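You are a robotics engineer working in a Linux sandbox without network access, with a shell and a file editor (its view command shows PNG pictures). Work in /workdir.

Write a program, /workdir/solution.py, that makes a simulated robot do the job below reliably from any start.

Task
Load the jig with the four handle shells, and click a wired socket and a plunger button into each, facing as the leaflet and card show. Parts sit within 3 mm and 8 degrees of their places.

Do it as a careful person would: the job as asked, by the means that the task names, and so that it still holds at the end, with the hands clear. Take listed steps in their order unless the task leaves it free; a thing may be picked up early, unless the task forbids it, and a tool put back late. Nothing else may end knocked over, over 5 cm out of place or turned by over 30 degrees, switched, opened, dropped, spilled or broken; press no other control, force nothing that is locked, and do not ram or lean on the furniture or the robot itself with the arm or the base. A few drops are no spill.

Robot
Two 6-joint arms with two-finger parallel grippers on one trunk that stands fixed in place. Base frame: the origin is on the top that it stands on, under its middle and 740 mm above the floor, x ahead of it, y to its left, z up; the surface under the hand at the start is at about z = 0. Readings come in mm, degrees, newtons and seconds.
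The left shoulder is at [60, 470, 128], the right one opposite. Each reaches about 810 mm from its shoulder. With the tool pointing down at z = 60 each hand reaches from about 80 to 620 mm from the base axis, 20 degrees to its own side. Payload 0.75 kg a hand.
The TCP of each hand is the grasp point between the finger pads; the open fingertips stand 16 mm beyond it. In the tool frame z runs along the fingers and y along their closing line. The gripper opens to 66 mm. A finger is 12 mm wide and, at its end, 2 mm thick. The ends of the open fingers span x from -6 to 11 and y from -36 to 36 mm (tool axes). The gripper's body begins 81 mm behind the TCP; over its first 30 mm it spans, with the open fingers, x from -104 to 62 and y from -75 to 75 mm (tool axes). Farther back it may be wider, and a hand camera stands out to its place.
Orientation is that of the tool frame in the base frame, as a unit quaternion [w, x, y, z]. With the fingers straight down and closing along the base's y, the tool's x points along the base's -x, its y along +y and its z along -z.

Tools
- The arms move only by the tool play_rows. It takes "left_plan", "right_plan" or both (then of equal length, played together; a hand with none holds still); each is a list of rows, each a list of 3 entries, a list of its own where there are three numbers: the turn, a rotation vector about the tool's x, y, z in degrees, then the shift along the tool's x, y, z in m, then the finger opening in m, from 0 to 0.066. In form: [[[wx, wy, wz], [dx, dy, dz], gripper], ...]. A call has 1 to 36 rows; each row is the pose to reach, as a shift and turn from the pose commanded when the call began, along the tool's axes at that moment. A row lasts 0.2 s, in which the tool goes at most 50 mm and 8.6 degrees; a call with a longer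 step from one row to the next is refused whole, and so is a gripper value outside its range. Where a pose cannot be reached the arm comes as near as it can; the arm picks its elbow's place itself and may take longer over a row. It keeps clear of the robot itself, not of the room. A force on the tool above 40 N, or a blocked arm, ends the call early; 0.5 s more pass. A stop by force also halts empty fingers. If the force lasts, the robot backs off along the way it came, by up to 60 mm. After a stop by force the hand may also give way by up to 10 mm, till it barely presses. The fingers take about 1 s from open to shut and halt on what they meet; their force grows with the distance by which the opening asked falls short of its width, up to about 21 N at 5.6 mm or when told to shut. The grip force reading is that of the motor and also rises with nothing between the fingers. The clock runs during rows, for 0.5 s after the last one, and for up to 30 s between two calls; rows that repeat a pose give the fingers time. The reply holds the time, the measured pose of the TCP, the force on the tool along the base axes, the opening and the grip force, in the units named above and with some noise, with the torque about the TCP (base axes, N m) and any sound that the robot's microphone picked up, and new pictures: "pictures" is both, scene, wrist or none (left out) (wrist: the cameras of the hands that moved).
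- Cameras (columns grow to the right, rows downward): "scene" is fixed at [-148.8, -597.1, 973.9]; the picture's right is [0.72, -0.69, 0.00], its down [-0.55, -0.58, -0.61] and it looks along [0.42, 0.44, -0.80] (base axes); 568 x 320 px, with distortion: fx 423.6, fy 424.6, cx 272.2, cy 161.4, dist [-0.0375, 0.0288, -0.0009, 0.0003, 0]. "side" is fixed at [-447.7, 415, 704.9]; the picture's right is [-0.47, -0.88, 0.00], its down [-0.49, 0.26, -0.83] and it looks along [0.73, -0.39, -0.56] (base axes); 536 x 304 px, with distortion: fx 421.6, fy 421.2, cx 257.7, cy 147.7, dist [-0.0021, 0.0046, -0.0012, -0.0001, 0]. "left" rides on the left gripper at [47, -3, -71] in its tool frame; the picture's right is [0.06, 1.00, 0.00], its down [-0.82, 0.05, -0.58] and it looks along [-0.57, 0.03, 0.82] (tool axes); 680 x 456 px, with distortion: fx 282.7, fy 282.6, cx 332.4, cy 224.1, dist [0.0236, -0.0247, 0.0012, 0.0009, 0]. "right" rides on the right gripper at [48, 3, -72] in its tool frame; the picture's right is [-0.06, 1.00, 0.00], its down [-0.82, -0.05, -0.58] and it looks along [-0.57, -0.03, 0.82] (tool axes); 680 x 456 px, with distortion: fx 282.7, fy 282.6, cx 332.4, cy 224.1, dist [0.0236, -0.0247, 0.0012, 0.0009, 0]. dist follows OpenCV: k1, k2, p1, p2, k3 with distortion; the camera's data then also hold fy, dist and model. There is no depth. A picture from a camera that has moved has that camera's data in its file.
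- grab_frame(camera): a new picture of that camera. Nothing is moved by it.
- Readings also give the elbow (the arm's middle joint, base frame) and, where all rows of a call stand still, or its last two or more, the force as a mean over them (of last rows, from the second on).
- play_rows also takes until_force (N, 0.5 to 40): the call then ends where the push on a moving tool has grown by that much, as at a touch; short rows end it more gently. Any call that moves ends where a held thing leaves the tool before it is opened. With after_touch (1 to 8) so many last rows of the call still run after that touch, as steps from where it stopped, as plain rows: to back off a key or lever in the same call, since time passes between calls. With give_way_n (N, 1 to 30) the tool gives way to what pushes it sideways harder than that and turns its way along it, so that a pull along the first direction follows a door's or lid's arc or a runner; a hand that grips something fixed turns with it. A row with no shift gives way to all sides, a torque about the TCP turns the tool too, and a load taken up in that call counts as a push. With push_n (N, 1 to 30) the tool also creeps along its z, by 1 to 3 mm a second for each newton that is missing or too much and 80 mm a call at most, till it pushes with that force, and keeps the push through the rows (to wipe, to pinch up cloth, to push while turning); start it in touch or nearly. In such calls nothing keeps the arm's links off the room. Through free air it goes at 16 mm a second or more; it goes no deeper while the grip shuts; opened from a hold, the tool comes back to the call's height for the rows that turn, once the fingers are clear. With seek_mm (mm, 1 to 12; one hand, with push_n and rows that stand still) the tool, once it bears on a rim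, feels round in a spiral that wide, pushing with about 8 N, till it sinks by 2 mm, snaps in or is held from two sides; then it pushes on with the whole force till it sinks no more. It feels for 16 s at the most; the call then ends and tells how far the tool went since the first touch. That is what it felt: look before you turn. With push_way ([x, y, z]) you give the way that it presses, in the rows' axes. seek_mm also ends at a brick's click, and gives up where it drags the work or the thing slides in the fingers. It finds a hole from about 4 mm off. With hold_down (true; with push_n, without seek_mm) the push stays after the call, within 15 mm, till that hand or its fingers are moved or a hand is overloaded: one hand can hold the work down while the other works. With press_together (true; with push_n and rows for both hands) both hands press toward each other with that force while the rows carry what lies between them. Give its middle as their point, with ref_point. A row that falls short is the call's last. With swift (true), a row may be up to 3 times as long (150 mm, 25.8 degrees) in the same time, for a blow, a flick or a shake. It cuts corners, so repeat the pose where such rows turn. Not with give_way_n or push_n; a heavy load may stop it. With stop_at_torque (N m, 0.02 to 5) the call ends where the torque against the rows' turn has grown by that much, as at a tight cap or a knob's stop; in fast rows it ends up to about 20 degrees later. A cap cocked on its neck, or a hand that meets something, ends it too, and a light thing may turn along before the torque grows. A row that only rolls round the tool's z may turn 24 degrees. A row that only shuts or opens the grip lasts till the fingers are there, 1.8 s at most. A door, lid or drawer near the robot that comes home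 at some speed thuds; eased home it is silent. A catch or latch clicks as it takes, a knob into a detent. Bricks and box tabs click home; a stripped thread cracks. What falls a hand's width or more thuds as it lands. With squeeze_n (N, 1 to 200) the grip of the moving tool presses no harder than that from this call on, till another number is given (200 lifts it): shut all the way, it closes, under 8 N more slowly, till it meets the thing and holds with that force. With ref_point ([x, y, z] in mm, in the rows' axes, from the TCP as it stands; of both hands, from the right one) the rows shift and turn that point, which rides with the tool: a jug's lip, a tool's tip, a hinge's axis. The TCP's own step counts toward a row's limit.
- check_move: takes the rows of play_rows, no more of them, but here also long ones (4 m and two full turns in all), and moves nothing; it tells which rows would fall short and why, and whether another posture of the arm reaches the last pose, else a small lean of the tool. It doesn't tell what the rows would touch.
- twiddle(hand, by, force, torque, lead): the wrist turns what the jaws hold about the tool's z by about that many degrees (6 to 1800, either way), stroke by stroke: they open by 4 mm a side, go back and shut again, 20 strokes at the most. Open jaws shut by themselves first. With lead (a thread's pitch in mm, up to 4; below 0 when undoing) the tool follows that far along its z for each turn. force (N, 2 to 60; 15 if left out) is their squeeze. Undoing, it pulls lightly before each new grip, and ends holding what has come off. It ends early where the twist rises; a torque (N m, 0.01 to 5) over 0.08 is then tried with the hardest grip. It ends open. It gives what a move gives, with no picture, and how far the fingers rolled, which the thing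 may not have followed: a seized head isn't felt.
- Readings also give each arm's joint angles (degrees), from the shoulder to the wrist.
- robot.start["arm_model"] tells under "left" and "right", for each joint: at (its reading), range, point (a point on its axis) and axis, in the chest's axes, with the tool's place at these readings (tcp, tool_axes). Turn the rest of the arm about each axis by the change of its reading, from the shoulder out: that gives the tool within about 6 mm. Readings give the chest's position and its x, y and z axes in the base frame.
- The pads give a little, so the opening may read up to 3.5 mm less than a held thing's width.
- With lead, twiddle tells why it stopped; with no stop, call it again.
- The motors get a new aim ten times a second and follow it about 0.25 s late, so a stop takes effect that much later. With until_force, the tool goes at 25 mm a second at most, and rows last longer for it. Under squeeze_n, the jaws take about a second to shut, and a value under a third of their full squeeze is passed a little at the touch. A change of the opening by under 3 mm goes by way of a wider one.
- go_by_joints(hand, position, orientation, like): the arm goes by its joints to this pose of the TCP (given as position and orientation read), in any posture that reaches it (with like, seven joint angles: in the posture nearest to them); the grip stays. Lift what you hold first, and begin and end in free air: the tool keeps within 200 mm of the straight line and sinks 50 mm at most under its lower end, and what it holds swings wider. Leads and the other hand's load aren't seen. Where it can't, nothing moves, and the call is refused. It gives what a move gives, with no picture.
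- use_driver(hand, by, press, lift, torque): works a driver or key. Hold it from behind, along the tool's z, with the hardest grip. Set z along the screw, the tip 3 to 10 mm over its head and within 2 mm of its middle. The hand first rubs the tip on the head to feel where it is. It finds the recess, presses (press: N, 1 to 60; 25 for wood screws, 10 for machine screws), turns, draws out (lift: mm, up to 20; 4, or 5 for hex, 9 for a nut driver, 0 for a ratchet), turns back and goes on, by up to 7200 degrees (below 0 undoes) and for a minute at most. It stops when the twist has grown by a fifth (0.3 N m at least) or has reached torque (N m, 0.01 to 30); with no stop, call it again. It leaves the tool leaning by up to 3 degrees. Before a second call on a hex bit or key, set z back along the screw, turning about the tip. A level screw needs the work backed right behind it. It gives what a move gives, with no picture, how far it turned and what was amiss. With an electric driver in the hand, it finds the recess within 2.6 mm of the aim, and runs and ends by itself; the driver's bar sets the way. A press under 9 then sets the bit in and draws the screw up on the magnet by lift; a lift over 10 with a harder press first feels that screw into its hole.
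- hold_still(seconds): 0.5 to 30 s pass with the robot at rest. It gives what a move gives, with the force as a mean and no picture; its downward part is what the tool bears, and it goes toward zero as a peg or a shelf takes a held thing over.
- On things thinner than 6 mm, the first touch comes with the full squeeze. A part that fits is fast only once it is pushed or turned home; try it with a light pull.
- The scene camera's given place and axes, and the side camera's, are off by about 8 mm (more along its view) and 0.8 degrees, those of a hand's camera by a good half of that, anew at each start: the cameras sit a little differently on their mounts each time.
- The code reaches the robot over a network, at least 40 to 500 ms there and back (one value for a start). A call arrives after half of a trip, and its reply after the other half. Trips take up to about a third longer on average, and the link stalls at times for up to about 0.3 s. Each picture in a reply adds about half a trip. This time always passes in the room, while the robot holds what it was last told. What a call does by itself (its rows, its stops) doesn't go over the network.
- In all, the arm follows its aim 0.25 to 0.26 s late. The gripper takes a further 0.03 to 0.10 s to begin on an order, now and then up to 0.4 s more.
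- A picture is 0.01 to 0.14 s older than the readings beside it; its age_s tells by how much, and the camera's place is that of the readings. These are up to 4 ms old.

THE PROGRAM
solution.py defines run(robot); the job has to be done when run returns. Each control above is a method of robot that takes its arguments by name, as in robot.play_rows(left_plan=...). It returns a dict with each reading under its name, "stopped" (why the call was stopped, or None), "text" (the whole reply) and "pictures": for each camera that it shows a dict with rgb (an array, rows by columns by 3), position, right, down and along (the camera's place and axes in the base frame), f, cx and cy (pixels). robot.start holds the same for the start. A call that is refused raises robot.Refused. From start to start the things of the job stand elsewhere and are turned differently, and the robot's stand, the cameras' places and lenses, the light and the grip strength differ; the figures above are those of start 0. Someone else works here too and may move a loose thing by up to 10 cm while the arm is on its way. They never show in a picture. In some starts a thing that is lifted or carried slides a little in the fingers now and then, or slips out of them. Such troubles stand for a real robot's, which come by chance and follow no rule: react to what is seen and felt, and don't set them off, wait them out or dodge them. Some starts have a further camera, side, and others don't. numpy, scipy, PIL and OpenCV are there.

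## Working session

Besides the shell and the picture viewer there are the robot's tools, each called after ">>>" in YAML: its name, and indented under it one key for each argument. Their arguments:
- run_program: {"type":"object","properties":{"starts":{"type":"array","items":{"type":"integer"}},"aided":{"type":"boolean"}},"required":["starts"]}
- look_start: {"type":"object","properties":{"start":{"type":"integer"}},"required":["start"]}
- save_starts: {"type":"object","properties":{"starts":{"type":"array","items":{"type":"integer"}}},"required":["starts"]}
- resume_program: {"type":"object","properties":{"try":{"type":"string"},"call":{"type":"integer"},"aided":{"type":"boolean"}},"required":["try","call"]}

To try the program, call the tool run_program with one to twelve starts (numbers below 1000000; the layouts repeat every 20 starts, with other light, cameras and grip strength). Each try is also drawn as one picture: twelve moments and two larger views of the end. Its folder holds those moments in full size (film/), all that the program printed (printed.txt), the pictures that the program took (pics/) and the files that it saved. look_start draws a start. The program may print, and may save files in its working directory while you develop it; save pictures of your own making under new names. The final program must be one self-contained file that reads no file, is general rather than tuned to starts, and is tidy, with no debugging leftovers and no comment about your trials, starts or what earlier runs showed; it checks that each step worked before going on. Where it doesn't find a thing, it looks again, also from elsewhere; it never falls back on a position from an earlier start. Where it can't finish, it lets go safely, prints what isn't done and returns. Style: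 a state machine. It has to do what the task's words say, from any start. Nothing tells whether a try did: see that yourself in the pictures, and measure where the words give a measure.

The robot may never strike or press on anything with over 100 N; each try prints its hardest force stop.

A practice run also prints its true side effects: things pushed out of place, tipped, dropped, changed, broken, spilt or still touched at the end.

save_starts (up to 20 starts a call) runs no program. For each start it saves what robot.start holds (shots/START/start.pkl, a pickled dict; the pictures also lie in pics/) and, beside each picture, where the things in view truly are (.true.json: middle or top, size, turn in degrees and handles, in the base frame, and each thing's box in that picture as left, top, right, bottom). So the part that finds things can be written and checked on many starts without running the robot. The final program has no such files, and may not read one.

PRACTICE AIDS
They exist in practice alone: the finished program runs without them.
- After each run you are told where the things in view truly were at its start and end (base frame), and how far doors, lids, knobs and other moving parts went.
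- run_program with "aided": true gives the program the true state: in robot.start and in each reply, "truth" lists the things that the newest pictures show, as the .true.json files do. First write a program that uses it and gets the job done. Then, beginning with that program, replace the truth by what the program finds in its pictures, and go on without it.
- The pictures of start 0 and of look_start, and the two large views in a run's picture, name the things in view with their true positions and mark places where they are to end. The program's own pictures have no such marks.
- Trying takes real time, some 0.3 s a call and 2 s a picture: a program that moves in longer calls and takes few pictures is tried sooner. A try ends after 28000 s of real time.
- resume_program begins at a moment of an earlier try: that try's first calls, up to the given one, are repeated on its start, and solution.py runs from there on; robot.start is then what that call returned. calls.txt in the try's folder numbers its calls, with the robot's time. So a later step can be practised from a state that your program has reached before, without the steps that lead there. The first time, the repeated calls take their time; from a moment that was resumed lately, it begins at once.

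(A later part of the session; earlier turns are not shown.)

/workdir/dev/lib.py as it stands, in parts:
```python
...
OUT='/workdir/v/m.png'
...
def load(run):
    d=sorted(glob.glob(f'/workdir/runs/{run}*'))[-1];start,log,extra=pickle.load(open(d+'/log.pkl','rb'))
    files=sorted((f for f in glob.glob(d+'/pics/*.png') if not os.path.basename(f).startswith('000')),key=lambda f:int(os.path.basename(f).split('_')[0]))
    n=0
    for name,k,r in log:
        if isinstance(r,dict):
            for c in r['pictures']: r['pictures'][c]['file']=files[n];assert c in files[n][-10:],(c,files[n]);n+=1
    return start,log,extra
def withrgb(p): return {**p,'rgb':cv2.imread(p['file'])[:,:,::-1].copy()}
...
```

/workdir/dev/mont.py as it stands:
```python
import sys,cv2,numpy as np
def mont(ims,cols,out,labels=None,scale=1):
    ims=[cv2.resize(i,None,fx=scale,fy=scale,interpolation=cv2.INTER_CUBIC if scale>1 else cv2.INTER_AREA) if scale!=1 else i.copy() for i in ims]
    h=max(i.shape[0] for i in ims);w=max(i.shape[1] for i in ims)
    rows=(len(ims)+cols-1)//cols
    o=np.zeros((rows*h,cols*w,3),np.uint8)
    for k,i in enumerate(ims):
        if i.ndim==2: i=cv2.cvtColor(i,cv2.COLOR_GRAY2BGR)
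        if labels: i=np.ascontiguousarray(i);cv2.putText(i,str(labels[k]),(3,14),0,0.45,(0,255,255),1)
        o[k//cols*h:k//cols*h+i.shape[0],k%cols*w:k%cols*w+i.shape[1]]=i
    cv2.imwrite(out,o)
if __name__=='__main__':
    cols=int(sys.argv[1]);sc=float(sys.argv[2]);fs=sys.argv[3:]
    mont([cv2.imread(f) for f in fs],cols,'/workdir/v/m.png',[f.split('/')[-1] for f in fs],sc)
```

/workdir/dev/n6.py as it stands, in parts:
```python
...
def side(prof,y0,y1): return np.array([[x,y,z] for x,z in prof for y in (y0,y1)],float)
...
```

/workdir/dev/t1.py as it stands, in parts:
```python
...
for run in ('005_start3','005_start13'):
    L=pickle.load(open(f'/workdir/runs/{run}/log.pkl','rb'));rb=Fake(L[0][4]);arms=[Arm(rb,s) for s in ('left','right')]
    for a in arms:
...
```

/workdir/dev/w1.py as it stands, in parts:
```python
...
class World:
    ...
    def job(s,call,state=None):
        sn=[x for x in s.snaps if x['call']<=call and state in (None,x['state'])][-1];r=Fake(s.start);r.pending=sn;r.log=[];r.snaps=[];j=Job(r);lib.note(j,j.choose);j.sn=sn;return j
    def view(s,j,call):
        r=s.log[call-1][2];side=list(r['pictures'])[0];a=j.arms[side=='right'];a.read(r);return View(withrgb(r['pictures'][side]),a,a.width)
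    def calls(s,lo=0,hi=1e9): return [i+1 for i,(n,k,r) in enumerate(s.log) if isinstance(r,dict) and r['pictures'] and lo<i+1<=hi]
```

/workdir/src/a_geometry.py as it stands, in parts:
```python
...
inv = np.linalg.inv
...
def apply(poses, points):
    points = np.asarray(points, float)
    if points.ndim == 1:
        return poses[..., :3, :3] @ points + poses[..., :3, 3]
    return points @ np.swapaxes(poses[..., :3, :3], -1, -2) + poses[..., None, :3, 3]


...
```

```bash
cd /workdir; cat dev/q1.py dev/w1.py; cat src/b_models*
```

```text
from lib import *
def pics(run,lo,hi):
    s,log,_=load(run);return [(i+1,c,withrgb(p),r) for i,(n,k,r) in enumerate(log) if isinstance(r,dict) and lo<=i+1<=hi for c,p in r['pictures'].items()]
def crop(p,pt,r,k):
    d=np.array([p['right'],p['down'],p['along']])@(np.array(pt)-p['position']);u,v=p['cx']+p['f']*d[0]/d[2],p['cy']+p['f']*d[1]/d[2]
    im=cv2.warpAffine(p['rgb'][:,:,::-1].copy(),np.float32([[k,0,k*(r-u)],[0,k,k*(r-v)]]),(int(2*r*k),)*2,flags=cv2.INTER_CUBIC);return im
if __name__=='__main__':
    run,lo,hi=sys.argv[1],int(sys.argv[2]),int(sys.argv[3]);pt=eval(sys.argv[4]);r=int(sys.argv[5]) if len(sys.argv)>5 else 70
    P=pics(run,lo,hi)[:6];print([(p[0],p[1]) for p in P]);mont([crop(p[2],pt,r,210/r) for p in P],3,OUT)
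from lib import *
import lib;exec(open('/workdir/dev/rec.py').read(),lib.__dict__);lib.say=lambda *a:None
class World:
    def __init__(s,run):
        s.start,s.log,s.snaps=load(run)
        if not s.snaps: s.snaps=pickle.load(open(f'/workdir/runs/{run}/snaps.pkl','rb'))
    def job(s,call,state=None):
        sn=[x for x in s.snaps if x['call']<=call and state in (None,x['state'])][-1];r=Fake(s.start);r.pending=sn;r.log=[];r.snaps=[];j=Job(r);lib.note(j,j.choose);j.sn=sn;return j
    def view(s,j,call):
        r=s.log[call-1][2];side=list(r['pictures'])[0];a=j.arms[side=='right'];a.read(r);return View(withrgb(r['pictures'][side]),a,a.width)
    def calls(s,lo=0,hi=1e9): return [i+1 for i,(n,k,r) in enumerate(s.log) if isinstance(r,dict) and r['pictures'] and lo<i+1<=hi]
# --------------------------------------------------------------------------- models

OPEN_AIR, BLACK, WHITE, PURPLE, RED, METAL = range(6)
# The way in which each material's colour stands out from what is around it.
SIGNATURES = np.array([[0, 0, 0], [-1, -1, -1], [1, 1, 1], [1.5, -3, 1.5], [3, -2.4, -0.6],
                       [0, 0, 0]], np.float32) / 3

PLATE_TOP = 10.0
NEST_YS = (-108.0, -36.0, 36.0, 108.0)


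def chamfered(corners, axis, sides):
    """A box whose top edges are chamfered on the given sides along an axis."""
    for side in sides:
        along = corners[:, axis] * side
        top = (corners[:, 2] == corners[:, 2].max()) & (along == along.max())
        shoulders = corners[top] - 3 * Z
        corners = corners.copy()
        corners[top, axis] -= 2 * side
        corners = np.vstack([corners, shoulders])
    return corners


def make_jig():
    """Origin: on the plate's top, amid the nests; x points the way of the forks."""
    sides = [chamfered(box(-50, -28, 22.6, 28.6, 0, 9), 1, [-1]),
             chamfered(box(16, 38, 22.6, 28.6, 0, 9), 1, [-1]),
             chamfered(box(53.1, 59.1, 13, 24, 0, 15), 0, [-1])]
    nest = [chamfered(box(-59.1, -53.1, -16, 16, 0, 9), 0, [1]),
            chamfered(box(32, 50, -11, 11, 0, 10), 1, [1, -1])]
    nest += sides + [mirrored(block) for block in sides]
    return Body([(box(-72.8, 64.8, -153, 153, -PLATE_TOP, 0), WHITE)]
                + [(block + y * Y, BLACK) for y in NEST_YS for block in nest])


TIP = np.array([3.6, 0.0, 15.7])


def finger(opening, back):
    """One finger in the tool frame, from its tip to the section at z = back."""
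    tip = box(-1.4, 8.6, -0.08, 1.55, TIP[2], TIP[2])
    middle = box(-14.1, 15.7, 3.45, 17.5, -20, -20)
    section = tip + (middle - tip) * (back - TIP[2]) / (-20 - TIP[2])
    return np.vstack([tip[::2], section[::2]]) + opening / 2 * Y


@functools.lru_cache(maxsize=64)
def fingers(opening):
    one = finger(opening, -30)
    return Body([(one, BLACK), (mirrored(one), BLACK)])


def make_shell():
    """Origin: under the middle of the floor; the fork points along x."""
    profile = np.r_[[(-50, 0), (-50, 27)], arc(38.8, 13.5, 13.5, -90, 90, 7)]
    half = [np.array([[x, y, z] for x, z in profile for y in (20.4, 22.05)]),
            prism(arc(-47.35, 16.8, 2.3, 0, 315, 8), 1, 26), prism(arc(46.6, 16.5, 2.45, 0, 315, 8), 1, 17.4),
            box(50.7, 52.5, 11.6, 20.5, 5, 16.4), box(29.4, 34.7, 11.6, 13.1, 0, 16.4),
            box(43.6, 50.8, 11.6, 13.1, 1, 16.4), box(34.6, 43.7, 11.6, 13.1, 0, 11.1),
            box(20, 27.8, 6.45, 7.8, 1, 7.2)]
    rest = [box(-52.3, -50.9, -20, 20, 0, 27), box(-51, 27.9, -20.5, 20.5, 0, 1.8),
            box(27.75, 29.4, -13.1, 13.1, 0, 7.55), prism(arc(12.8, 15.5, 2.2, 0, 315, 8), 1, 16.4),
            box(19, 20, -7.8, 7.8, 1, 7.2), box(12.6, 13.55, -20.5, -7.55, 1, 6.3),
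            box(26.2, 27, -20.5, -7.55, 1, 6.3), box(13.5, 26.2, -8.3, -7.55, 1, 6.3)]
    return Body([(solid, PURPLE) for solid in half + [mirrored(h) for h in half] + rest])


LEAD = np.array([(0.37, 0.77, 12.7), (-2.68, 0.65, 14.67), (-9.26, 1.25, 15.18), (-13.91, 5.07, 16.36),
                 (-18.66, 11.69, 17.45), (-22.42, 13.7, 17.77), (-26.8, 13.67, 17.8)])
PLUG = np.array([-29.26, 12.97, 18.06])


def wire(points, material):
    solids = []
        along = unit(b - a)
        across = unit(np.cross(along, Z))
        ring = arc(0, 0, 0.76, 0, 315, 8) @ np.array([across, np.cross(along, across)])
        solids.append((np.vstack([a - 0.2 * along + ring, b + 0.2 * along + ring]), material))
    return solids


def make_socket():
    """Origin: under the snout, which goes in first; the lead leaves along -x."""
    return Body([(box(-2.7, 2.7, -6.07, 6.07, 4.0, 10.1), BLACK),
                 (box(-1.83, 0.38, -3.26, 3.26, 9, 12.2), BLACK),
                 (box(-2.58, 2.8, -4.82, 4.82, 2.0, 9.96), METAL),
                 (box(-1.64, 1.86, -4.2, 4.2, 0, 2.1), METAL),
                 (box(-2.39, 2.39, -2.23, 2.23, -1.09, 1.09) + PLUG, WHITE)]
                + wire(LEAD, RED) + wire(LEAD - 1.23 * Y, BLACK))


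def make_button():
    """Origin: under the middle of the foot; the flat side faces -y."""
    def section(radius, middle, flat):
        return np.vstack([arc(0, middle, radius, 0, 180, 9), [[-radius, flat], [radius, flat]]])
    return Body([(prism(section(5.3, -1.0, -4.3), 0, 4), PURPLE),
                 (prism(section(4.6, -0.6, -3.86), 3.5, 19.15), PURPLE)])


def make_board(width):
    """A printed board that leans back from its front edge at y = -96."""
    corners = [[x, y, z] for x in (-width / 2, width / 2) for y, z in ((-96, 0), (96, 0), (57, 265))]
    return Body([(np.array(corners, float), WHITE)])


@functools.lru_cache(maxsize=64)
def finger_cloud(opening):
    root = box(-26, 26, 3, 26, -81, -42) + opening / 2 * Y
    points = np.vstack([Body([(finger(opening, -12), BLACK)]).skin(3.0),
                        Body([(finger(opening, -42), BLACK), (root, BLACK)]).skin(9.0)])
    return np.vstack([points, mirrored(points)])


JIG, SHELL, SOCKET, BUTTON = make_jig(), make_shell(), make_socket(), make_button()
LEAFLET, CARD = make_board(420), make_board(220)
TRAY = Body([(box(-75, 75, -145, 145, 0, 10), WHITE)]
            + [(wall * side, WHITE) for side in ([1, 1, 1], [-1, -1, 1])
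               for wall in (box(69, 75, -145, 145, 9, 16), box(-70, 70, 139, 145, 9, 16))])
BLOCK = Body([(box(-50, 50, -87, 87, 0, 12), BLACK)]
             + [(pocket + y * Y, BLACK) for y in (-63, -21, 21, 63)
                for pocket in (box(-11.5, -2, -8.5, 8.5, 11, 18), box(24, 38, -6.5, 6.5, 11, 18),
                               box(-39, -34, 10.5, 16, 11, 28))])
# The hand behind the fingers: rail, camera, bracket and wrist.
BULK = Body([(box(-29, 29, -75, 75, -105, -81), BLACK), (box(30, 60, -13, 13, -90, -60), BLACK),
             (box(-104, -25, -25, 25, -148, -95), BLACK),
             (box(-35, 35, -35, 35, -220, -105), BLACK)]).skin(18.0)
POST_FOOT = Body([(prism(arc(0, 0, 54), 0, 38), BLACK), (prism(arc(-5, 0, 38), 0, 85), BLACK)])
POST_AXIS = unit(np.array([-0.28, 0, 1]))
POST = Body([(np.vstack([prism(arc(0, 0, 30), 0, 0) + h * POST_AXIS for h in (60, 420)]), BLACK)])
ARM_FOOT = Body([(prism(arc(0, 0, 102), 0, 22), BLACK), (prism(arc(0, 0, 58), 0, 150), BLACK)])
```

```bash
cd /workdir; cat src/d_arm*
```

```text
# --------------------------------------------------------------------------- arms

DOWN = turn(Y, 180)
LINK_TO_TOOL = turn(Y, 90)
WIDE = 66.0


def pointing(yaw, pitch=0.0, roll=0.0):
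    """Tool attitudes: fingers down, closing along y at yaw 0; pitch raises the camera."""
    return turn(Z, yaw) @ DOWN @ turn(Y, pitch) @ turn(X, roll)


class Trouble(Exception):
    """A step did not work; the state machine decides how to go on."""


class Unreachable(Trouble):
    """The arm can't get to a pose."""


class Arm:
    """One arm. Joints are azimuth, shoulder, elbow, forearm roll, wrist pitch and spin."""

    LOWEST = np.array([-172, -170, 15, -110, 15, -172.0])
    HIGHEST = np.array([172, -11, 160, 110, 122, 172.0])

    def __init__(self, robot, side, sounds):
        self.robot, self.side = robot, side
        start = robot.start
        model = start["arm_model"][side]
        points = np.array(model["point"]) + start["chest position"]
        tool = frame(np.add(model["tcp"], start["chest position"]), model["tool_axes"])
        self.shoulder = points[1]
        self.links = norm(np.diff([points[1], points[3], points[5], tool[:3, 3]], axis=0))
        self.sign = np.sign(self.shoulder[1])
        self.told_mount = inv(tool) @ View(start["pictures"][side]).pose
        self.mount, self.errors, self.base = self.told_mount, np.zeros(6), np.eye(4)
        # Where friction leaves each joint, from its command, after a move down or up.
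        self.lags = np.array([[0.25, 1.7, 0.45, -0.25, 0.5, 0.5], [-0.12, -0.5, -0.7, -0.4, -0.1, -0.1]])
        self.command, self.heading = self.inverse(tool), np.zeros(6)
        self.opening, self.sounds = WIDE, sounds
        self.read(start)

    def chain(self, joints):
        """Poses of the elbow, the wrist and the tool."""
        q = np.moveaxis(joints, -1, 0)
        elbow = move(*self.shoulder) @ turn(Z, q[0]) @ turn(Y, q[1]) @ move(self.links[0])
        wrist = elbow @ turn(Y, q[2]) @ move(self.links[1]) @ turn(X, q[3]) @ turn(Y, q[4])
        return elbow, wrist, wrist @ move(self.links[2]) @ turn(X, q[5]) @ LINK_TO_TOOL

    def inverse(self, tools):
        upper, fore, hand = self.links
        out = tools[..., :3, 3] - hand * tools[..., :3, 2] - self.shoulder
        azimuth = np.degrees(np.arctan2(out[..., 1], out[..., 0]))
        cosine = (norm(out) ** 2 - upper ** 2 - fore ** 2) / (2 * upper * fore)
        bend = np.arccos(np.clip(cosine, -1, 1))
        raised = np.arctan2(out[..., 2], norm(out[..., :2]))
        raised += np.arctan2(fore * np.sin(bend), upper + fore * np.cos(bend))
        rest = turn(Y, np.degrees(raised - bend)) @ turn(Z, -azimuth) @ tools @ LINK_TO_TOOL.T
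        wrist = [np.arctan2(rest[..., 1, 0], -rest[..., 2, 0]),
                 np.arccos(np.clip(rest[..., 0, 0], -1, 1)),
                 np.arctan2(rest[..., 0, 1], rest[..., 0, 2])]
        return np.stack([azimuth, *np.degrees([-raised, bend, *wrist])], -1)

    def tool_at(self, joints):
        """Where the tool truly is at these joint readings."""
        return self.base @ self.chain(joints + self.errors)[2]

    def joints_for(self, tools):
        return self.inverse(inv(self.base) @ tools) - self.errors

    def room(self, joints):
        """Degrees to the nearest limit; the elbow may not lean out, where a wall can be."""
        azimuth, shoulder = np.radians(joints[..., 0]), np.radians(joints[..., 1])
        lean = np.degrees(self.sign * np.cos(shoulder) * np.sin(azimuth))
        return np.minimum(np.minimum(joints - self.LOWEST, self.HIGHEST - joints).min(-1),
                          2 * (6.5 - lean))

    @property
    def tool(self):
        return self.tool_at(self.joints)

    def read(self, reply):
        w, x, y, z = reply[self.side + "_orientation"]
        axes = Rotation.from_quat([x, y, z, w]).as_matrix().T
        self.joints = self.inverse(frame(reply[self.side + "_position"], axes))
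        self.width = reply[self.side + "_grip_width"]
        self.sounds.update(re.findall("snap|pop", str(reply.get("heard"))))
        self.reply = reply

    def rows_through(self, commands, widest=100):
        """As many of the commands as one call can take, as rows."""
        poses = self.chain(np.vstack([self.command, commands[:34]]))[2]
        twists = twist_of(inv(poses[0]) @ poses[1:])
        for before, turned in zip(twists[:, 3:], twists[1:, 3:]):
            if norm(turned - 360 * unit(turned) - before) < norm(turned - before):
                turned -= 360 * unit(turned)
        twists = twists[np.cumsum(norm(twists[:, 3:]) > widest) == 0]
        return [[t[3:].tolist(), (t[:3] / 1000).tolist(), self.opening / 1000] for t in twists]

    def subdivide(self, commands):
        """Joint commands from the present one through the given ones, one row apart."""
        knots = np.vstack([self.command, commands])
        lengths = np.abs(np.diff(knots, axis=0)).max(1) + 1e-6
        marks = np.r_[0, lengths.cumsum()]
        fine = np.union1d(marks, np.arange(0, marks[-1], 0.5))
        dense = np.stack([np.interp(fine, marks, column) for column in knots.T], 1)
        poses = self.chain(dense)[2]
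        steps = twist_of(inv(poses[:-1]) @ poses[1:])
        effort = np.r_[0, np.maximum(norm(steps[:, :3]) / 40, norm(steps[:, 3:]) / 6.5).cumsum()]
        effort += np.arange(len(effort)) * 1e-9
        stops = np.linspace(0, effort[-1], int(effort[-1]) + 2)[1:]
        return np.stack([np.interp(stops, effort, column) for column in dense.T], 1)

    def play(self, commands, rest=1, picture=False):
        """Send joint commands as they are, and hold the last one for some rows."""
        commands = self.subdivide(commands)
        while len(commands):
            rows = self.rows_through(commands)
            sent, commands = np.vstack([self.command, commands[:len(rows)]]), commands[len(rows):]
            last = len(commands) == 0
            self.send(rows + [rows[-1]] * min(rest * last, 36 - len(rows)), picture and last)
            self.command, stopped = sent[-1], self.reply["stopped"]
            if stopped or "out of reach" in self.reply["text"] or np.abs(self.joints - sent[-1]).max() > 9:
                self.back_off(sent)
                raise Unreachable(f"the {self.side} arm didn't get to a pose: {stopped or 'it fell short'}")

    def send(self, rows, picture=False):
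        self.read(self.robot.play_rows(**{self.side + "_plan": rows}, pictures="wrist" if picture else "none"))

    def back_off(self, sent):
        """After a stop, go back a little along the commands that were sent."""
        self.command, self.heading = self.joints, np.zeros(6)
        reached = np.abs(sent - self.joints).max(1).argmin()
        if reached > 0:
            commands = self.subdivide(sent[max(reached - 3, 0):reached][::-1])
            rows = self.rows_through(commands)
            self.send(rows)
            self.command = self.joints if self.reply["stopped"] else commands[len(rows) - 1]

    def can_follow(self, path):
        """Ask the robot whether it would meet itself on this joint path."""
        commands = self.subdivide(path)
        commands = commands[np.linspace(0, len(commands) - 1, min(len(commands), 34)).astype(int)]
        answer = self.robot.check_move(**{self.side + "_plan": self.rows_through(commands, 260)})
        return "fall short" not in answer["text"]

    def follow(self, path, learn=True, **options):
        """Move through joint readings, commanding each joint ahead by its friction lag."""
        commands, command, here = [], self.command, self.joints
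        heading, run = self.heading.copy(), np.zeros(6)
        for joints in np.atleast_2d(path):
            step = joints - here
            moving = np.abs(step) > np.where(step * heading > 0, 0.025, 0.07)
            run = np.where(moving, np.where(step * heading > 0, run, 0) + np.abs(step), run)
            heading = np.where(moving, np.sign(step), heading)
            command = np.where(moving, joints - np.where(heading > 0, *self.lags[::-1]), command)
            here = np.where(moving, joints, here)
            commands.append(command)
        self.heading = heading
        self.play(np.array(commands), **options)
        if learn:
            way, each = (heading > 0).astype(int), np.arange(6)
            surprise = self.joints - self.command - self.lags[way, each]
            self.lags[way, each] += np.clip(surprise, -0.6, 0.6) * 0.5 * np.minimum(run / 0.6, 1)

    def glide(self, goal, **options):
        """Move the tool along a straight line."""
        here = self.tool
        gap = twist_of(inv(here) @ goal)
        shares = np.linspace(0, 1, int(max(norm(gap[:3]) / 6, norm(gap[3:]) / 3)) + 2)[1:]
        path = self.joints_for(here @ nudge(gap * shares[:, None]))
        if self.room(path[-1]) < -2 or np.abs(np.diff(path, axis=0, prepend=[self.joints])).max() > 30:
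            raise Unreachable(f"a pose is out of the {self.side} arm's reach")
        self.follow(path, **options)

    def creep(self, shift):
        """Shift the fingertips a little by the shoulder and the wrist; the elbow moves in jerks."""
        used, here = [1, 3, 4], apply(self.tool, TIP)
        rates = (apply(self.tool_at(self.joints + 0.01 * np.eye(6)[used]), TIP) - here) / 0.01
        step, travel = np.zeros((2, 6))
        step[used] = np.linalg.solve(rates @ rates.T + 0.02 * np.eye(3), rates @ shift)
        travel[used] = np.abs(step[used]) * norm(rates)
        onward = step * self.heading > 0
        moving = travel > np.where(onward, 0.1, [0, 0.7, 0, 0.3, 0.3, 0])
        lag = self.lags.mean(0) - 0.35 * np.sign(step) * (self.lags[0] - self.lags[1])
        command = np.where(onward, self.command, self.joints - lag) + step
        self.heading = np.where(moving, np.sign(step), self.heading)
        self.play(np.where(moving, command, self.command))

    def miss(self, goal):
        return apply(self.tool, TIP) - apply(goal, TIP)

    def settle(self, goal, across, height, tries=5):
        """Correct until the fingertips are at the goal."""
        for _ in range(tries):
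            miss = self.miss(goal)
            off = np.repeat([norm(miss[:2]) > across, abs(miss[2]) > height], [2, 1])
            if norm(miss[:2]) > 3.5:
                self.glide(goal, learn=False)
            elif off.any():
                self.creep(-miss * np.maximum(off, [1, 1, 0]))

    def lift(self, height):
        self.glide(move(z=height) @ self.tool, learn=False)

    def shove(self, depth):
        """Lower the command, so that the soft joints press harder on what the tool touches."""
        self.play(self.inverse(move(z=-depth) @ self.chain(self.command)[2]))

    def grip(self, opening):
        self.opening = float(np.clip(opening, 0, WIDE))
        self.play(self.command, rest=6)

    def photograph(self):
        self.play(self.command, picture=True)
        return View(self.reply["pictures"][self.side], self, self.width)
```

```bash
cd /workdir/dev; cat > q2.py <<'E'
from w1 import *
from q1 import crop
# q2.py RUN lo hi nest [r] [n] : crops round the socket seat
run,lo,hi,nest=sys.argv[1],int(sys.argv[2]),int(sys.argv[3]),int(sys.argv[4]);R=float(sys.argv[5]) if len(sys.argv)>5 else 26
kind=sys.argv[6] if len(sys.argv)>6 else 's'
w=World(run);j=w.job(lo);ims=[];cs=w.calls(lo,hi)
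cs=cs if len(cs)<=12 else [cs[int(i)] for i in np.linspace(0,len(cs)-1,12)]
for c in cs:
    v=w.view(j,c);pt=apply(j.bench.nest(nest)@j.kinds[1 if kind=='s' else 2].seat,[-3,0,8] if kind=='s' else [0,0,12])
    r=w.log[c-1][2];side=list(r['pictures'])[0];p=withrgb(r['pictures'][side])
    q=apply(inv(v.pose),pt);u,vv=p['cx']+p['f']*q[0]/q[2],p['cy']+p['f']*q[1]/q[2];rr=R*p['f']/q[2];k=150/rr
    im=cv2.warpAffine(p['rgb'][:,:,::-1].copy(),np.float32([[k,0,k*(rr-u)],[0,k,k*(rr-vv)]]),(300,300),flags=cv2.INTER_CUBIC)
    im=(255*(im/255.)**0.7).astype(np.uint8)
    cv2.putText(im,'%d %s'%(c,side[0]),(3,14),0,0.5,(0,255,255),1);ims.append(im)
mont(ims,4,OUT);print(cs)
E
python q2.py 023_start63 500 590 2
```

```text
[502, 505, 522, 537, 552, 562, 579, 583, 587, 590]
```

View /workdir/v/m.png

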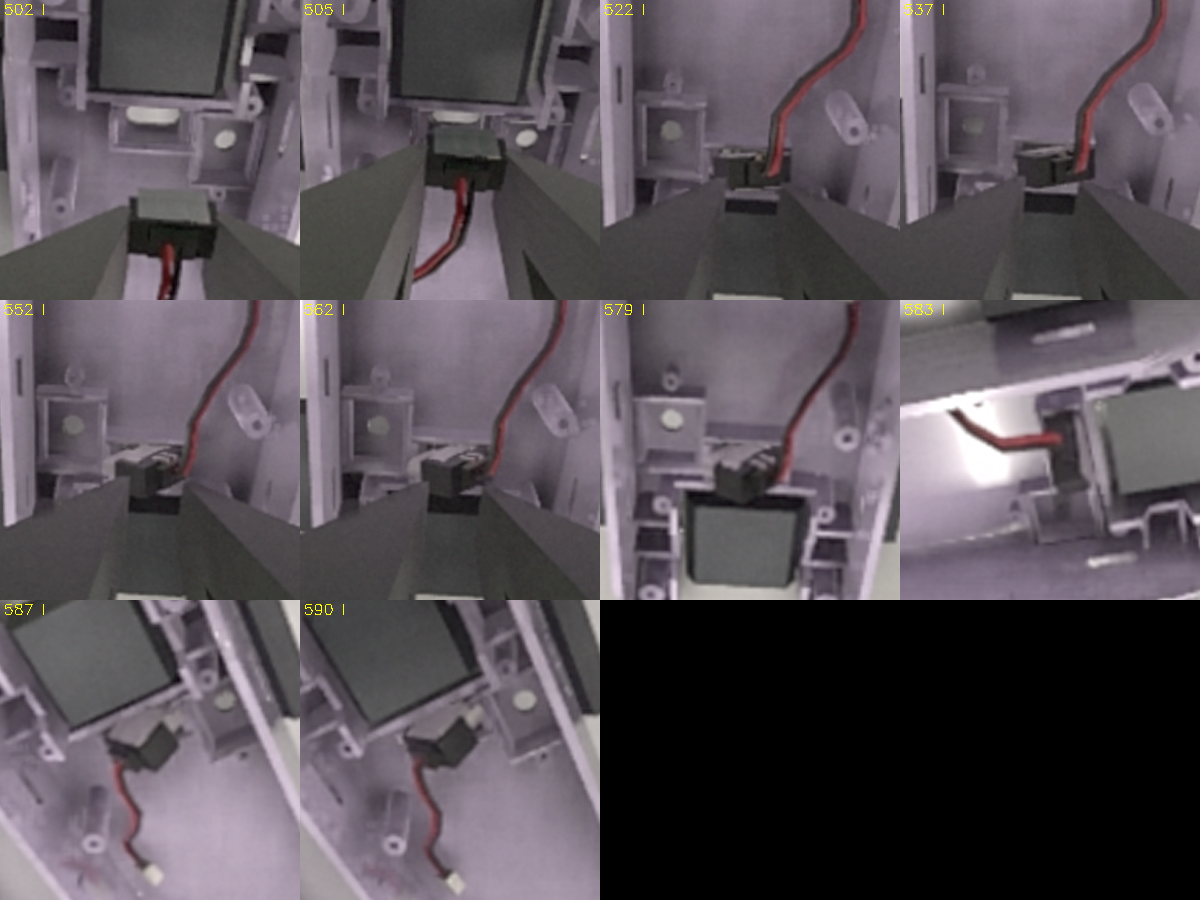

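```bash
cd /workdir/dev; python q2.py 023_start69 558 640 3; cp ../v/m.png ../v/m1.png; python q2.py 023_start71 553 648 2; cp ../v/m.png ../v/m2.png
```

```text
[560, 563, 580, 590, 599, 614, 628, 632, 637, 640]
[555, 558, 578, 593, 608, 620, 631, 638, 645, 648]
```

View /workdir/v/m1.png

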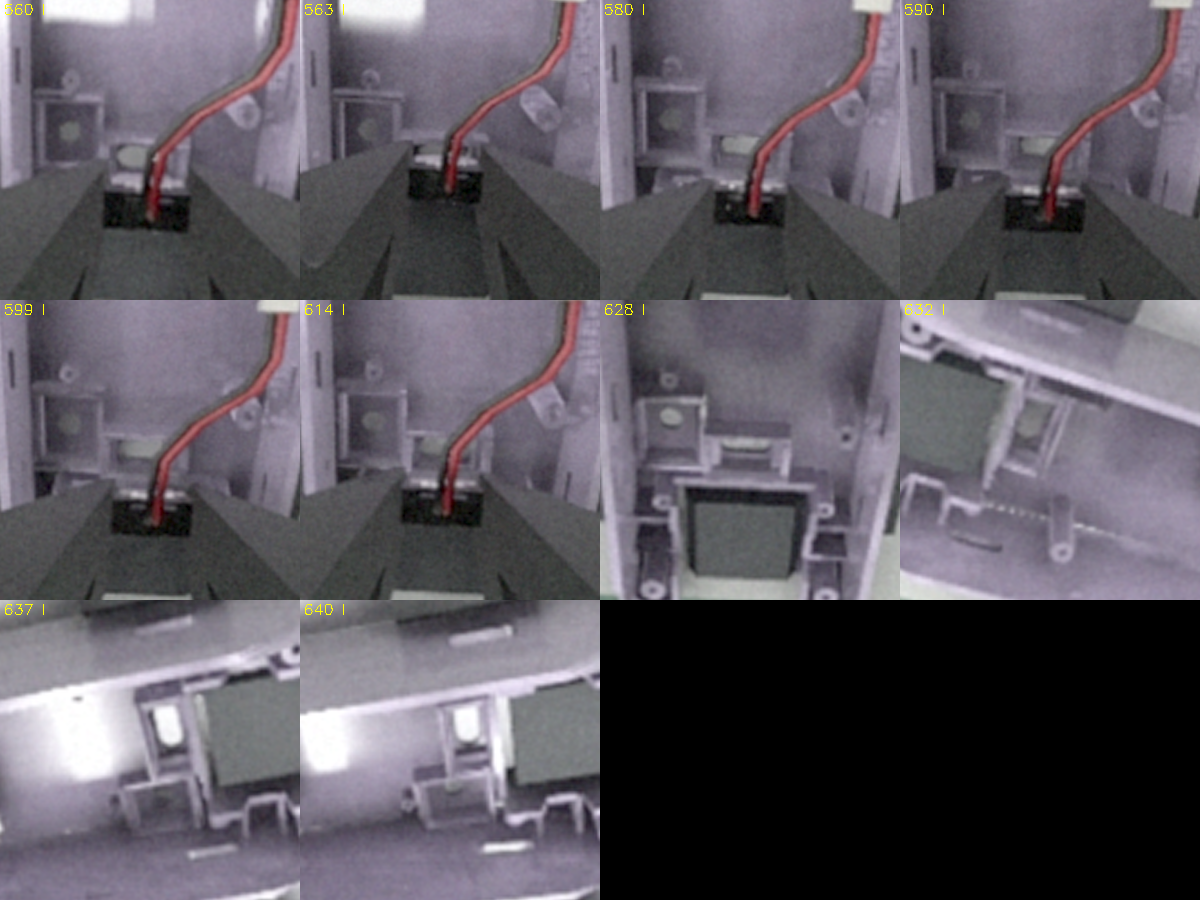

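View /workdir/v/m2.png

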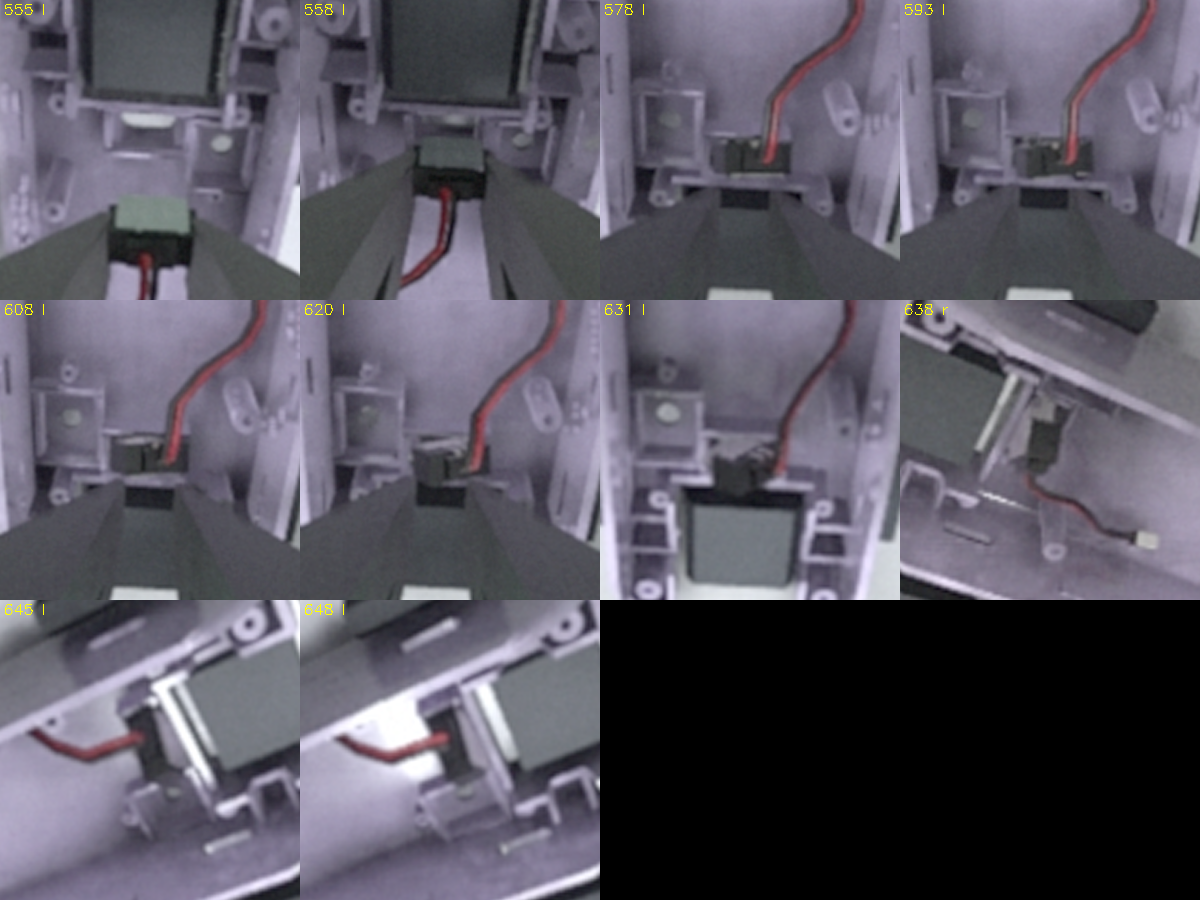

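```bash
cd /workdir/dev; grep -l seek ../runs/*/calls.txt | head; python - <<'E'
from w1 import *
w=World('023_start69')
for c in range(570,584):
    n,k,r=w.log[c-1]
    if n=='play_rows': print(c,len(k['left_plan']) if 'left_plan' in k else 'R',(k.get('left_plan') or k.get('right_plan'))[-1][2],r['left_grip_width'],r['left_grasp_force'],r['left_position'],r['left_contact_force'],r.get('heard'))
E
python q2.py 023_start71 767 850 1; cp ../v/m.png ../v/m1.png; python q2.py 023_start70 438 530 2; cp ../v/m.png ../v/m2.png
```

```text
570 2 0.0 10.8 32.7 [344.9, 111.8, 38.3] [0.6, -2.1, 3.7] None
571 2 0.0 10.8 33.5 [345.3, 111.9, 37.8] [0.4, -1.0, 3.6] None
572 2 0.0 10.8 32.8 [345.6, 111.6, 37.5] [-0.3, -0.2, 3.2] None
573 2 0.0 10.8 33.2 [345.4, 111.7, 36.0] [-6.5, 7.7, 1.9] None
574 2 0.0 10.8 33.1 [345.4, 111.6, 35.9] [-4.9, 5.1, 3.4] None
575 7 0.0144 14.4 0.0 [345.8, 112.0, 36.1] [5.7, -5.8, 3.4] None
576 3 0.0144 14.4 0.1 [347.9, 110.7, 53.6] [-0.5, -0.8, -8.5] None
577 3 0.0144 14.4 0.0 [344.4, 113.0, 61.6] [12.3, -12.5, -1.2] None
578 7 0.0078 11.0 20.3 [344.3, 113.0, 62.1] [5.2, -5.4, 0.0] None
579 2 0.0078 11.0 20.3 [344.4, 113.1, 55.6] [0.5, -0.9, 5.2] None
580 2 0.0078 11.0 20.3 [344.2, 113.3, 55.3] [-0.1, 0.3, 3.8] None
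581 2 0.0078 11.0 20.7 [344.6, 113.1, 48.3] [0.9, -0.2, 4.9] None
582 2 0.0078 11.0 20.2 [344.5, 112.8, 45.4] [-5.3, 7.0, 2.0] None
583 2 0.0078 11.0 20.9 [344.4, 112.8, 45.3] [-3.4, 3.6, 7.1] None
[769, 772, 789, 804, 814, 823, 837, 844, 849]
[440, 443, 458, 467, 482, 497, 514, 521, 528]
```

View /workdir/v/m1.png

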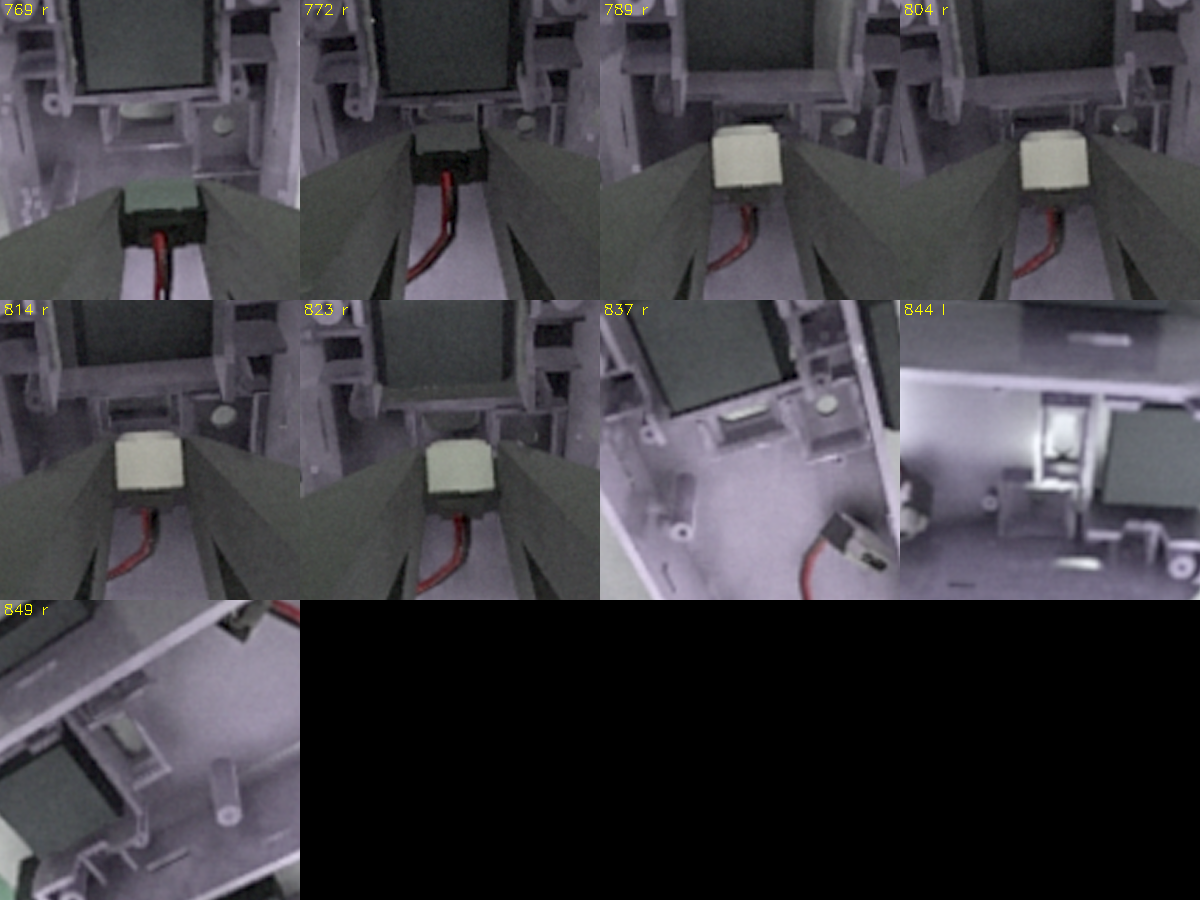

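View /workdir/v/m2.png

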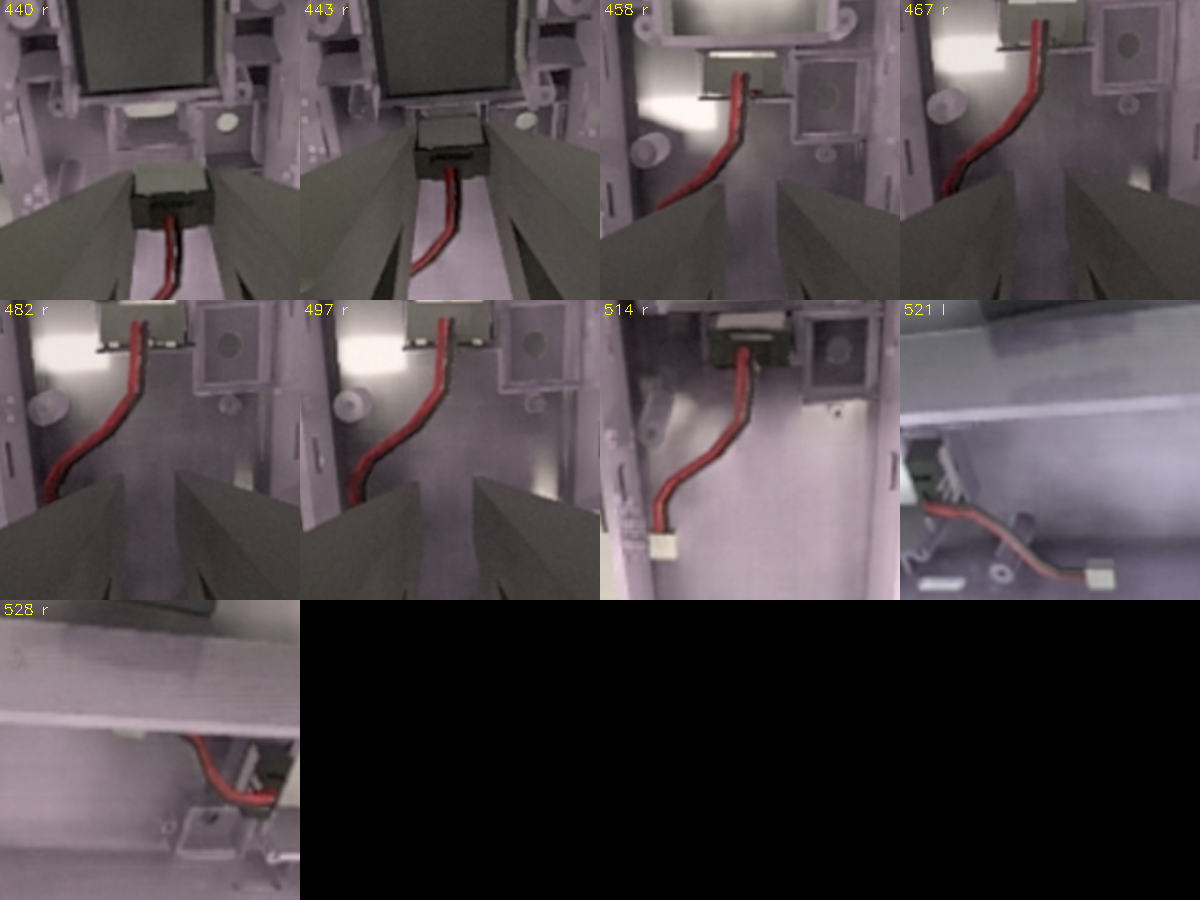

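```bash
cd /workdir/dev; cat > rel.py <<'E'
from lib import *
import glob,os
for run in sorted(os.listdir('/workdir/runs')):
    if run<'016' or not os.path.exists(f'/workdir/runs/{run}/log.pkl'): continue
    try: s,log,_=load(run)
    except Exception: continue
    for side in ('left','right'):
        seq=[(i+1,k[side+'_plan'][-1][2]*1000,r[side+'_grip_width'],r[side+'_position'],r[side+'_contact_force'],r[side+'_grasp_force']) for i,(n,k,r) in enumerate(log) if n=='play_rows' and side+'_plan' in k and isinstance(r,dict)]
        for a,(p,q) in enumerate(zip(seq,seq[1:])):
            if p[1]==0 and q[1]>0 and 10<p[2]<12.5 and q[1]<17 and p[3][2]>28:
                nxt=[x for x in seq[a+2:a+12] if x[1]!=q[1]]
                if run[:3]>'016' and run[:3]<'023' : continue
                print(run,q[0],side[0],'w',p[2],'open %.1f got %.1f f %.1f'%(q[1],q[2],q[5]),'shift',np.round(np.subtract(q[3],p[3]),1),'next',nxt and (round(nxt[0][1],1),nxt[0][2]))
E
python rel.py
```

```text
016_start40 373 l w 11.0 open 14.3 got 14.0 f 0.1 shift [ 0.  -0.2  0.2] next (0.0, 0.0)
016_start40 435 r w 11.0 open 14.3 got 13.3 f 0.0 shift [ 0.5 -0.6 -0.1] next (0.0, 0.0)
016_start40 503 r w 11.0 open 14.3 got 13.0 f 0.1 shift [ 0.4 -1.  -0.8] next (0.0, 0.0)
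016_start40 582 r w 11.0 open 14.3 got 13.7 f 0.0 shift [ 0.1  0.3 -0.1] next (0.0, 0.0)
016_start41 438 l w 10.8 open 14.1 got 14.0 f 0.7 shift [0.2 0.3 0. ] next (0.0, 0.0)
016_start41 620 l w 10.8 open 14.1 got 14.0 f 0.1 shift [ 0.  -0.5  0. ] next (0.0, 0.0)
016_start41 489 r w 10.8 open 14.1 got 13.6 f 0.0 shift [-0.1 -0.1  1. ] next (0.0, 0.0)
016_start41 679 r w 10.8 open 14.1 got 13.6 f 0.0 shift [ 0.1 -0.4  0.4] next (66.0, 66.0)
016_start41 725 r w 10.8 open 14.1 got 13.6 f 0.1 shift [0.  0.2 0.2] next (0.0, 0.0)
016_start45 361 r w 10.9 open 14.2 got 14.0 f 1.0 shift [0.2 0.5 0.1] next (0.0, 0.0)
016_start45 796 r w 10.9 open 14.2 got 13.6 f 0.0 shift [ 0.1 -0.5  0.1] next (0.0, 0.0)
016_start45 1173 r w 10.9 open 14.2 got 13.9 f 0.1 shift [ 0.3 -0.6 -1.2] next (0.0, 0.0)
016_start45 1413 r w 10.9 open 14.2 got 13.9 f 0.2 shift [-0.2  1.3 -1.1] next (0.0, 0.0)
016_start48 517 l w 10.9 open 14.2 got 15.8 f 0.1 shift [-0.5  1.   0.2] next (0.0, 0.0)
016_start48 587 r w 10.9 open 14.2 got 13.9 f 0.0 shift [-0.9  0.6  0.6] next (0.0, 0.0)
016_start48 784 r w 10.9 open 14.2 got 14.2 f 0.6 shift [-0.1  1.1 -0.6] next (66.0, 66.0)
016_start48 886 r w 10.9 open 14.2 got 12.5 f 0.1 shift [ 0.2  0.  -0.1] next (0.0, 0.0)
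023_start63 409 l w 11.0 open 14.6 got 14.2 f 0.0 shift [0.1 0.4 0.4] next (7.8, 7.6)
023_start63 514 l w 11.0 open 14.6 got 15.0 f 0.0 shift [-0.2 -0.5  0. ] next (7.8, 8.2)
023_start63 665 l w 11.0 open 14.6 got 14.4 f 0.0 shift [ 0.1 -0.1  0.2] next (7.8, 11.2)
023_start63 797 l w 11.0 open 14.6 got 14.8 f 0.1 shift [ 0.  -0.1  0.1] next (7.8, 8.2)
023_start63 927 r w 11.0 open 14.6 got 15.2 f 0.4 shift [ 0.5  0.2 -0.1] next (7.8, 8.2)
023_start66 402 r w 10.9 open 14.5 got 15.0 f 0.0 shift [0.4 0.2 1.2] next (66.0, 65.6)
023_start66 465 r w 10.9 open 14.5 got 14.6 f 0.1 shift [ 0.1 -0.3 -0.1] next (66.0, 66.0)
023_start66 756 r w 10.9 open 14.5 got 14.6 f 0.1 shift [-0.1 -0.1 -0.1] next (7.8, 7.8)
023_start69 575 l w 10.8 open 14.4 got 14.4 f 0.0 shift [0.4 0.4 0.2] next (7.8, 11.0)
023_start69 710 l w 10.8 open 14.4 got 14.6 f 0.0 shift [-0.1 -0.1  0.3] next (7.8, 7.7)
023_start69 817 l w 10.8 open 14.4 got 14.9 f 0.1 shift [ 0.  -0.7  0.3] next (7.8, 7.7)
023_start69 882 r w 10.8 open 14.4 got 14.6 f 0.1 shift [-0.1 -0.2 -1.6] next (7.8, 7.7)
023_start70 391 l w 10.8 open 14.4 got 14.6 f 0.0 shift [-0.1  0.2 -0.4] next (7.8, 7.6)
023_start70 450 r w 10.8 open 14.4 got 14.6 f 0.0 shift [-0.1 -0.2 -0.5] next (7.8, 7.7)
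023_start70 833 r w 10.8 open 14.4 got 15.1 f 0.6 shift [-0.2 -0.2 -0.1] next (7.8, 7.6)
023_start70 893 r w 10.8 open 14.4 got 14.6 f 0.0 shift [0.2 0.1 0. ] next (7.8, 7.6)
023_start71 475 l w 10.8 open 14.4 got 14.3 f 0.0 shift [ 0.1 -0.1  0.3] next (7.8, 7.8)
023_start71 570 l w 10.8 open 14.4 got 14.9 f 0.0 shift [-0.3  0.5 -2.8] next (7.8, 7.8)
023_start71 723 l w 10.8 open 14.4 got 14.9 f 0.1 shift [-0.1  0.1 -1.8] next (7.8, 7.8)
023_start71 784 r w 10.8 open 14.4 got 13.9 f 0.0 shift [ 0.3 -1.2 -0.1] next (7.8, 10.8)
023_start71 928 r w 10.8 open 14.4 got 14.9 f 0.1 shift [-0.9 -0.2 -0.8] next (7.8, 7.8)
```

```bash
cd /workdir; cat > solution.py <<'E'
import numpy as np
def run(robot):
    def go(dz,g,n=3):
        r=robot.play_rows(left_plan=[[[0,0,0],[0,0,dz/1000],g/1000]]*n,pictures='wrist')
        t=[x for x in r['truth'] if 'socket' in str(x.get('name')) and abs(x['middle'][1]-112)<30 and abs(x['middle'][0]-340)<40] if isinstance(r['truth'],list) else r['truth']
        print(dz,g,r['left_position'],r['left_grip_width'],r['left_grasp_force'],r.get('heard'),[{k:v for k,v in x.items() if k in('middle','tilt','turn')} for x in t])
    go(0,0,1);go(0,14.4,7)
    for dz in (-3,-3,-3,-6,-6): go(dz,14.4)
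    go(0,14.4,15);go(0,18,7);go(0,25,7)
E
```

```text
(no output)
```

>>> resume_program:
  try: "023_start69"
  call: 574
  aided: true

```text
start 69: the program crashed; ended at 1184 s after 1 calls; force stops 0; side effects: jig usb1 is still touched; jig shell3 is still touched; picture: runs/024_start69/film.png
truly, at the start (base frame, mm): handle shell middle [133.0, -38.0, 14.0], turned -1.0 degrees; handle shell middle [320.0, 305.0, 24.0], turned -94.0 degrees; handle shell middle [458.0, 116.0, 14.0], turned -104.0 degrees; handle shell middle [396.0, 313.0, 24.0], turned 72.0 degrees; wired socket middle [161.0, -109.0, 2.0], turned -43.0 degrees; plunger button middle [342.0, -370.0, 10.0], turned -37.0 degrees; wired socket middle [223.0, -85.0, 2.0], turned 73.0 degrees; plunger button middle [403.0, -110.0, 4.0], turned -78.0 degrees; wired socket middle [394.0, -370.0, 2.0], turned -98.0 degrees; plunger button middle [488.0, 7.0, 10.0], turned 35.0 degrees; wired socket middle [210.0, -323.0, 2.0], turned -72.0 degrees; plunger button middle [166.0, -199.0, 10.0], turned 174.0 degrees; long parts block middle [332.0, -254.0, 14.0], turned -93.0 degrees; narrow foam tray middle [354.0, 301.0, 8.0], turned -91.0 degrees; leaflet middle [650.0, 31.0, 133.0], turned -90.0 degrees; detail card middle [574.0, -426.0, 133.0], turned -76.0 degrees
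truly, at the end (base frame, mm): handle shell middle [318.0, -102.0, 24.0], turned 0.0 degrees; handle shell middle [317.0, 41.0, 24.0], turned 0.0 degrees; handle shell middle [318.0, -31.0, 24.0], turned 0.0 degrees; handle shell middle [318.0, 112.0, 24.0], turned 0.0 degrees; wired socket middle [161.0, -109.0, 2.0], turned -43.0 degrees; plunger button middle [342.0, -370.0, 10.0], turned -37.0 degrees; wired socket middle [327.0, 117.0, 22.0], turned 0.0 degrees; plunger button middle [403.0, -110.0, 4.0], turned -78.0 degrees; wired socket middle [394.0, -370.0, 2.0], turned -98.0 degrees; plunger button middle [488.0, 7.0, 10.0], turned 35.0 degrees; wired socket middle [210.0, -323.0, 2.0], turned -72.0 degrees; plunger button middle [166.0, -199.0, 10.0], turned 174.0 degrees; narrow foam tray middle [354.0, 302.0, 8.0], turned -91.0 degrees; detail card middle [574.0, -426.0, 133.0], turned -76.0 degrees; long parts block middle [332.0, -254.0, 14.0], turned -93.0 degrees; leaflet middle [650.0, 31.0, 133.0], turned -90.0 degrees
Traceback (most recent call last):
  File "solution.py", line 7, in run
    go(0,0,1);go(0,14.4,7)
    ~~^^^^^^^
  File "solution.py", line 5, in go
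    t=[x for x in r['truth'] if 'socket' in str(x.get('name')) and abs(x['middle'][1]-112)<30 and abs(x['middle'][0]-340)<40] if isinstance(r['truth'],list) else r['truth']
                                                                       ~^^^^^^^^^^
KeyError: 'middle'
```

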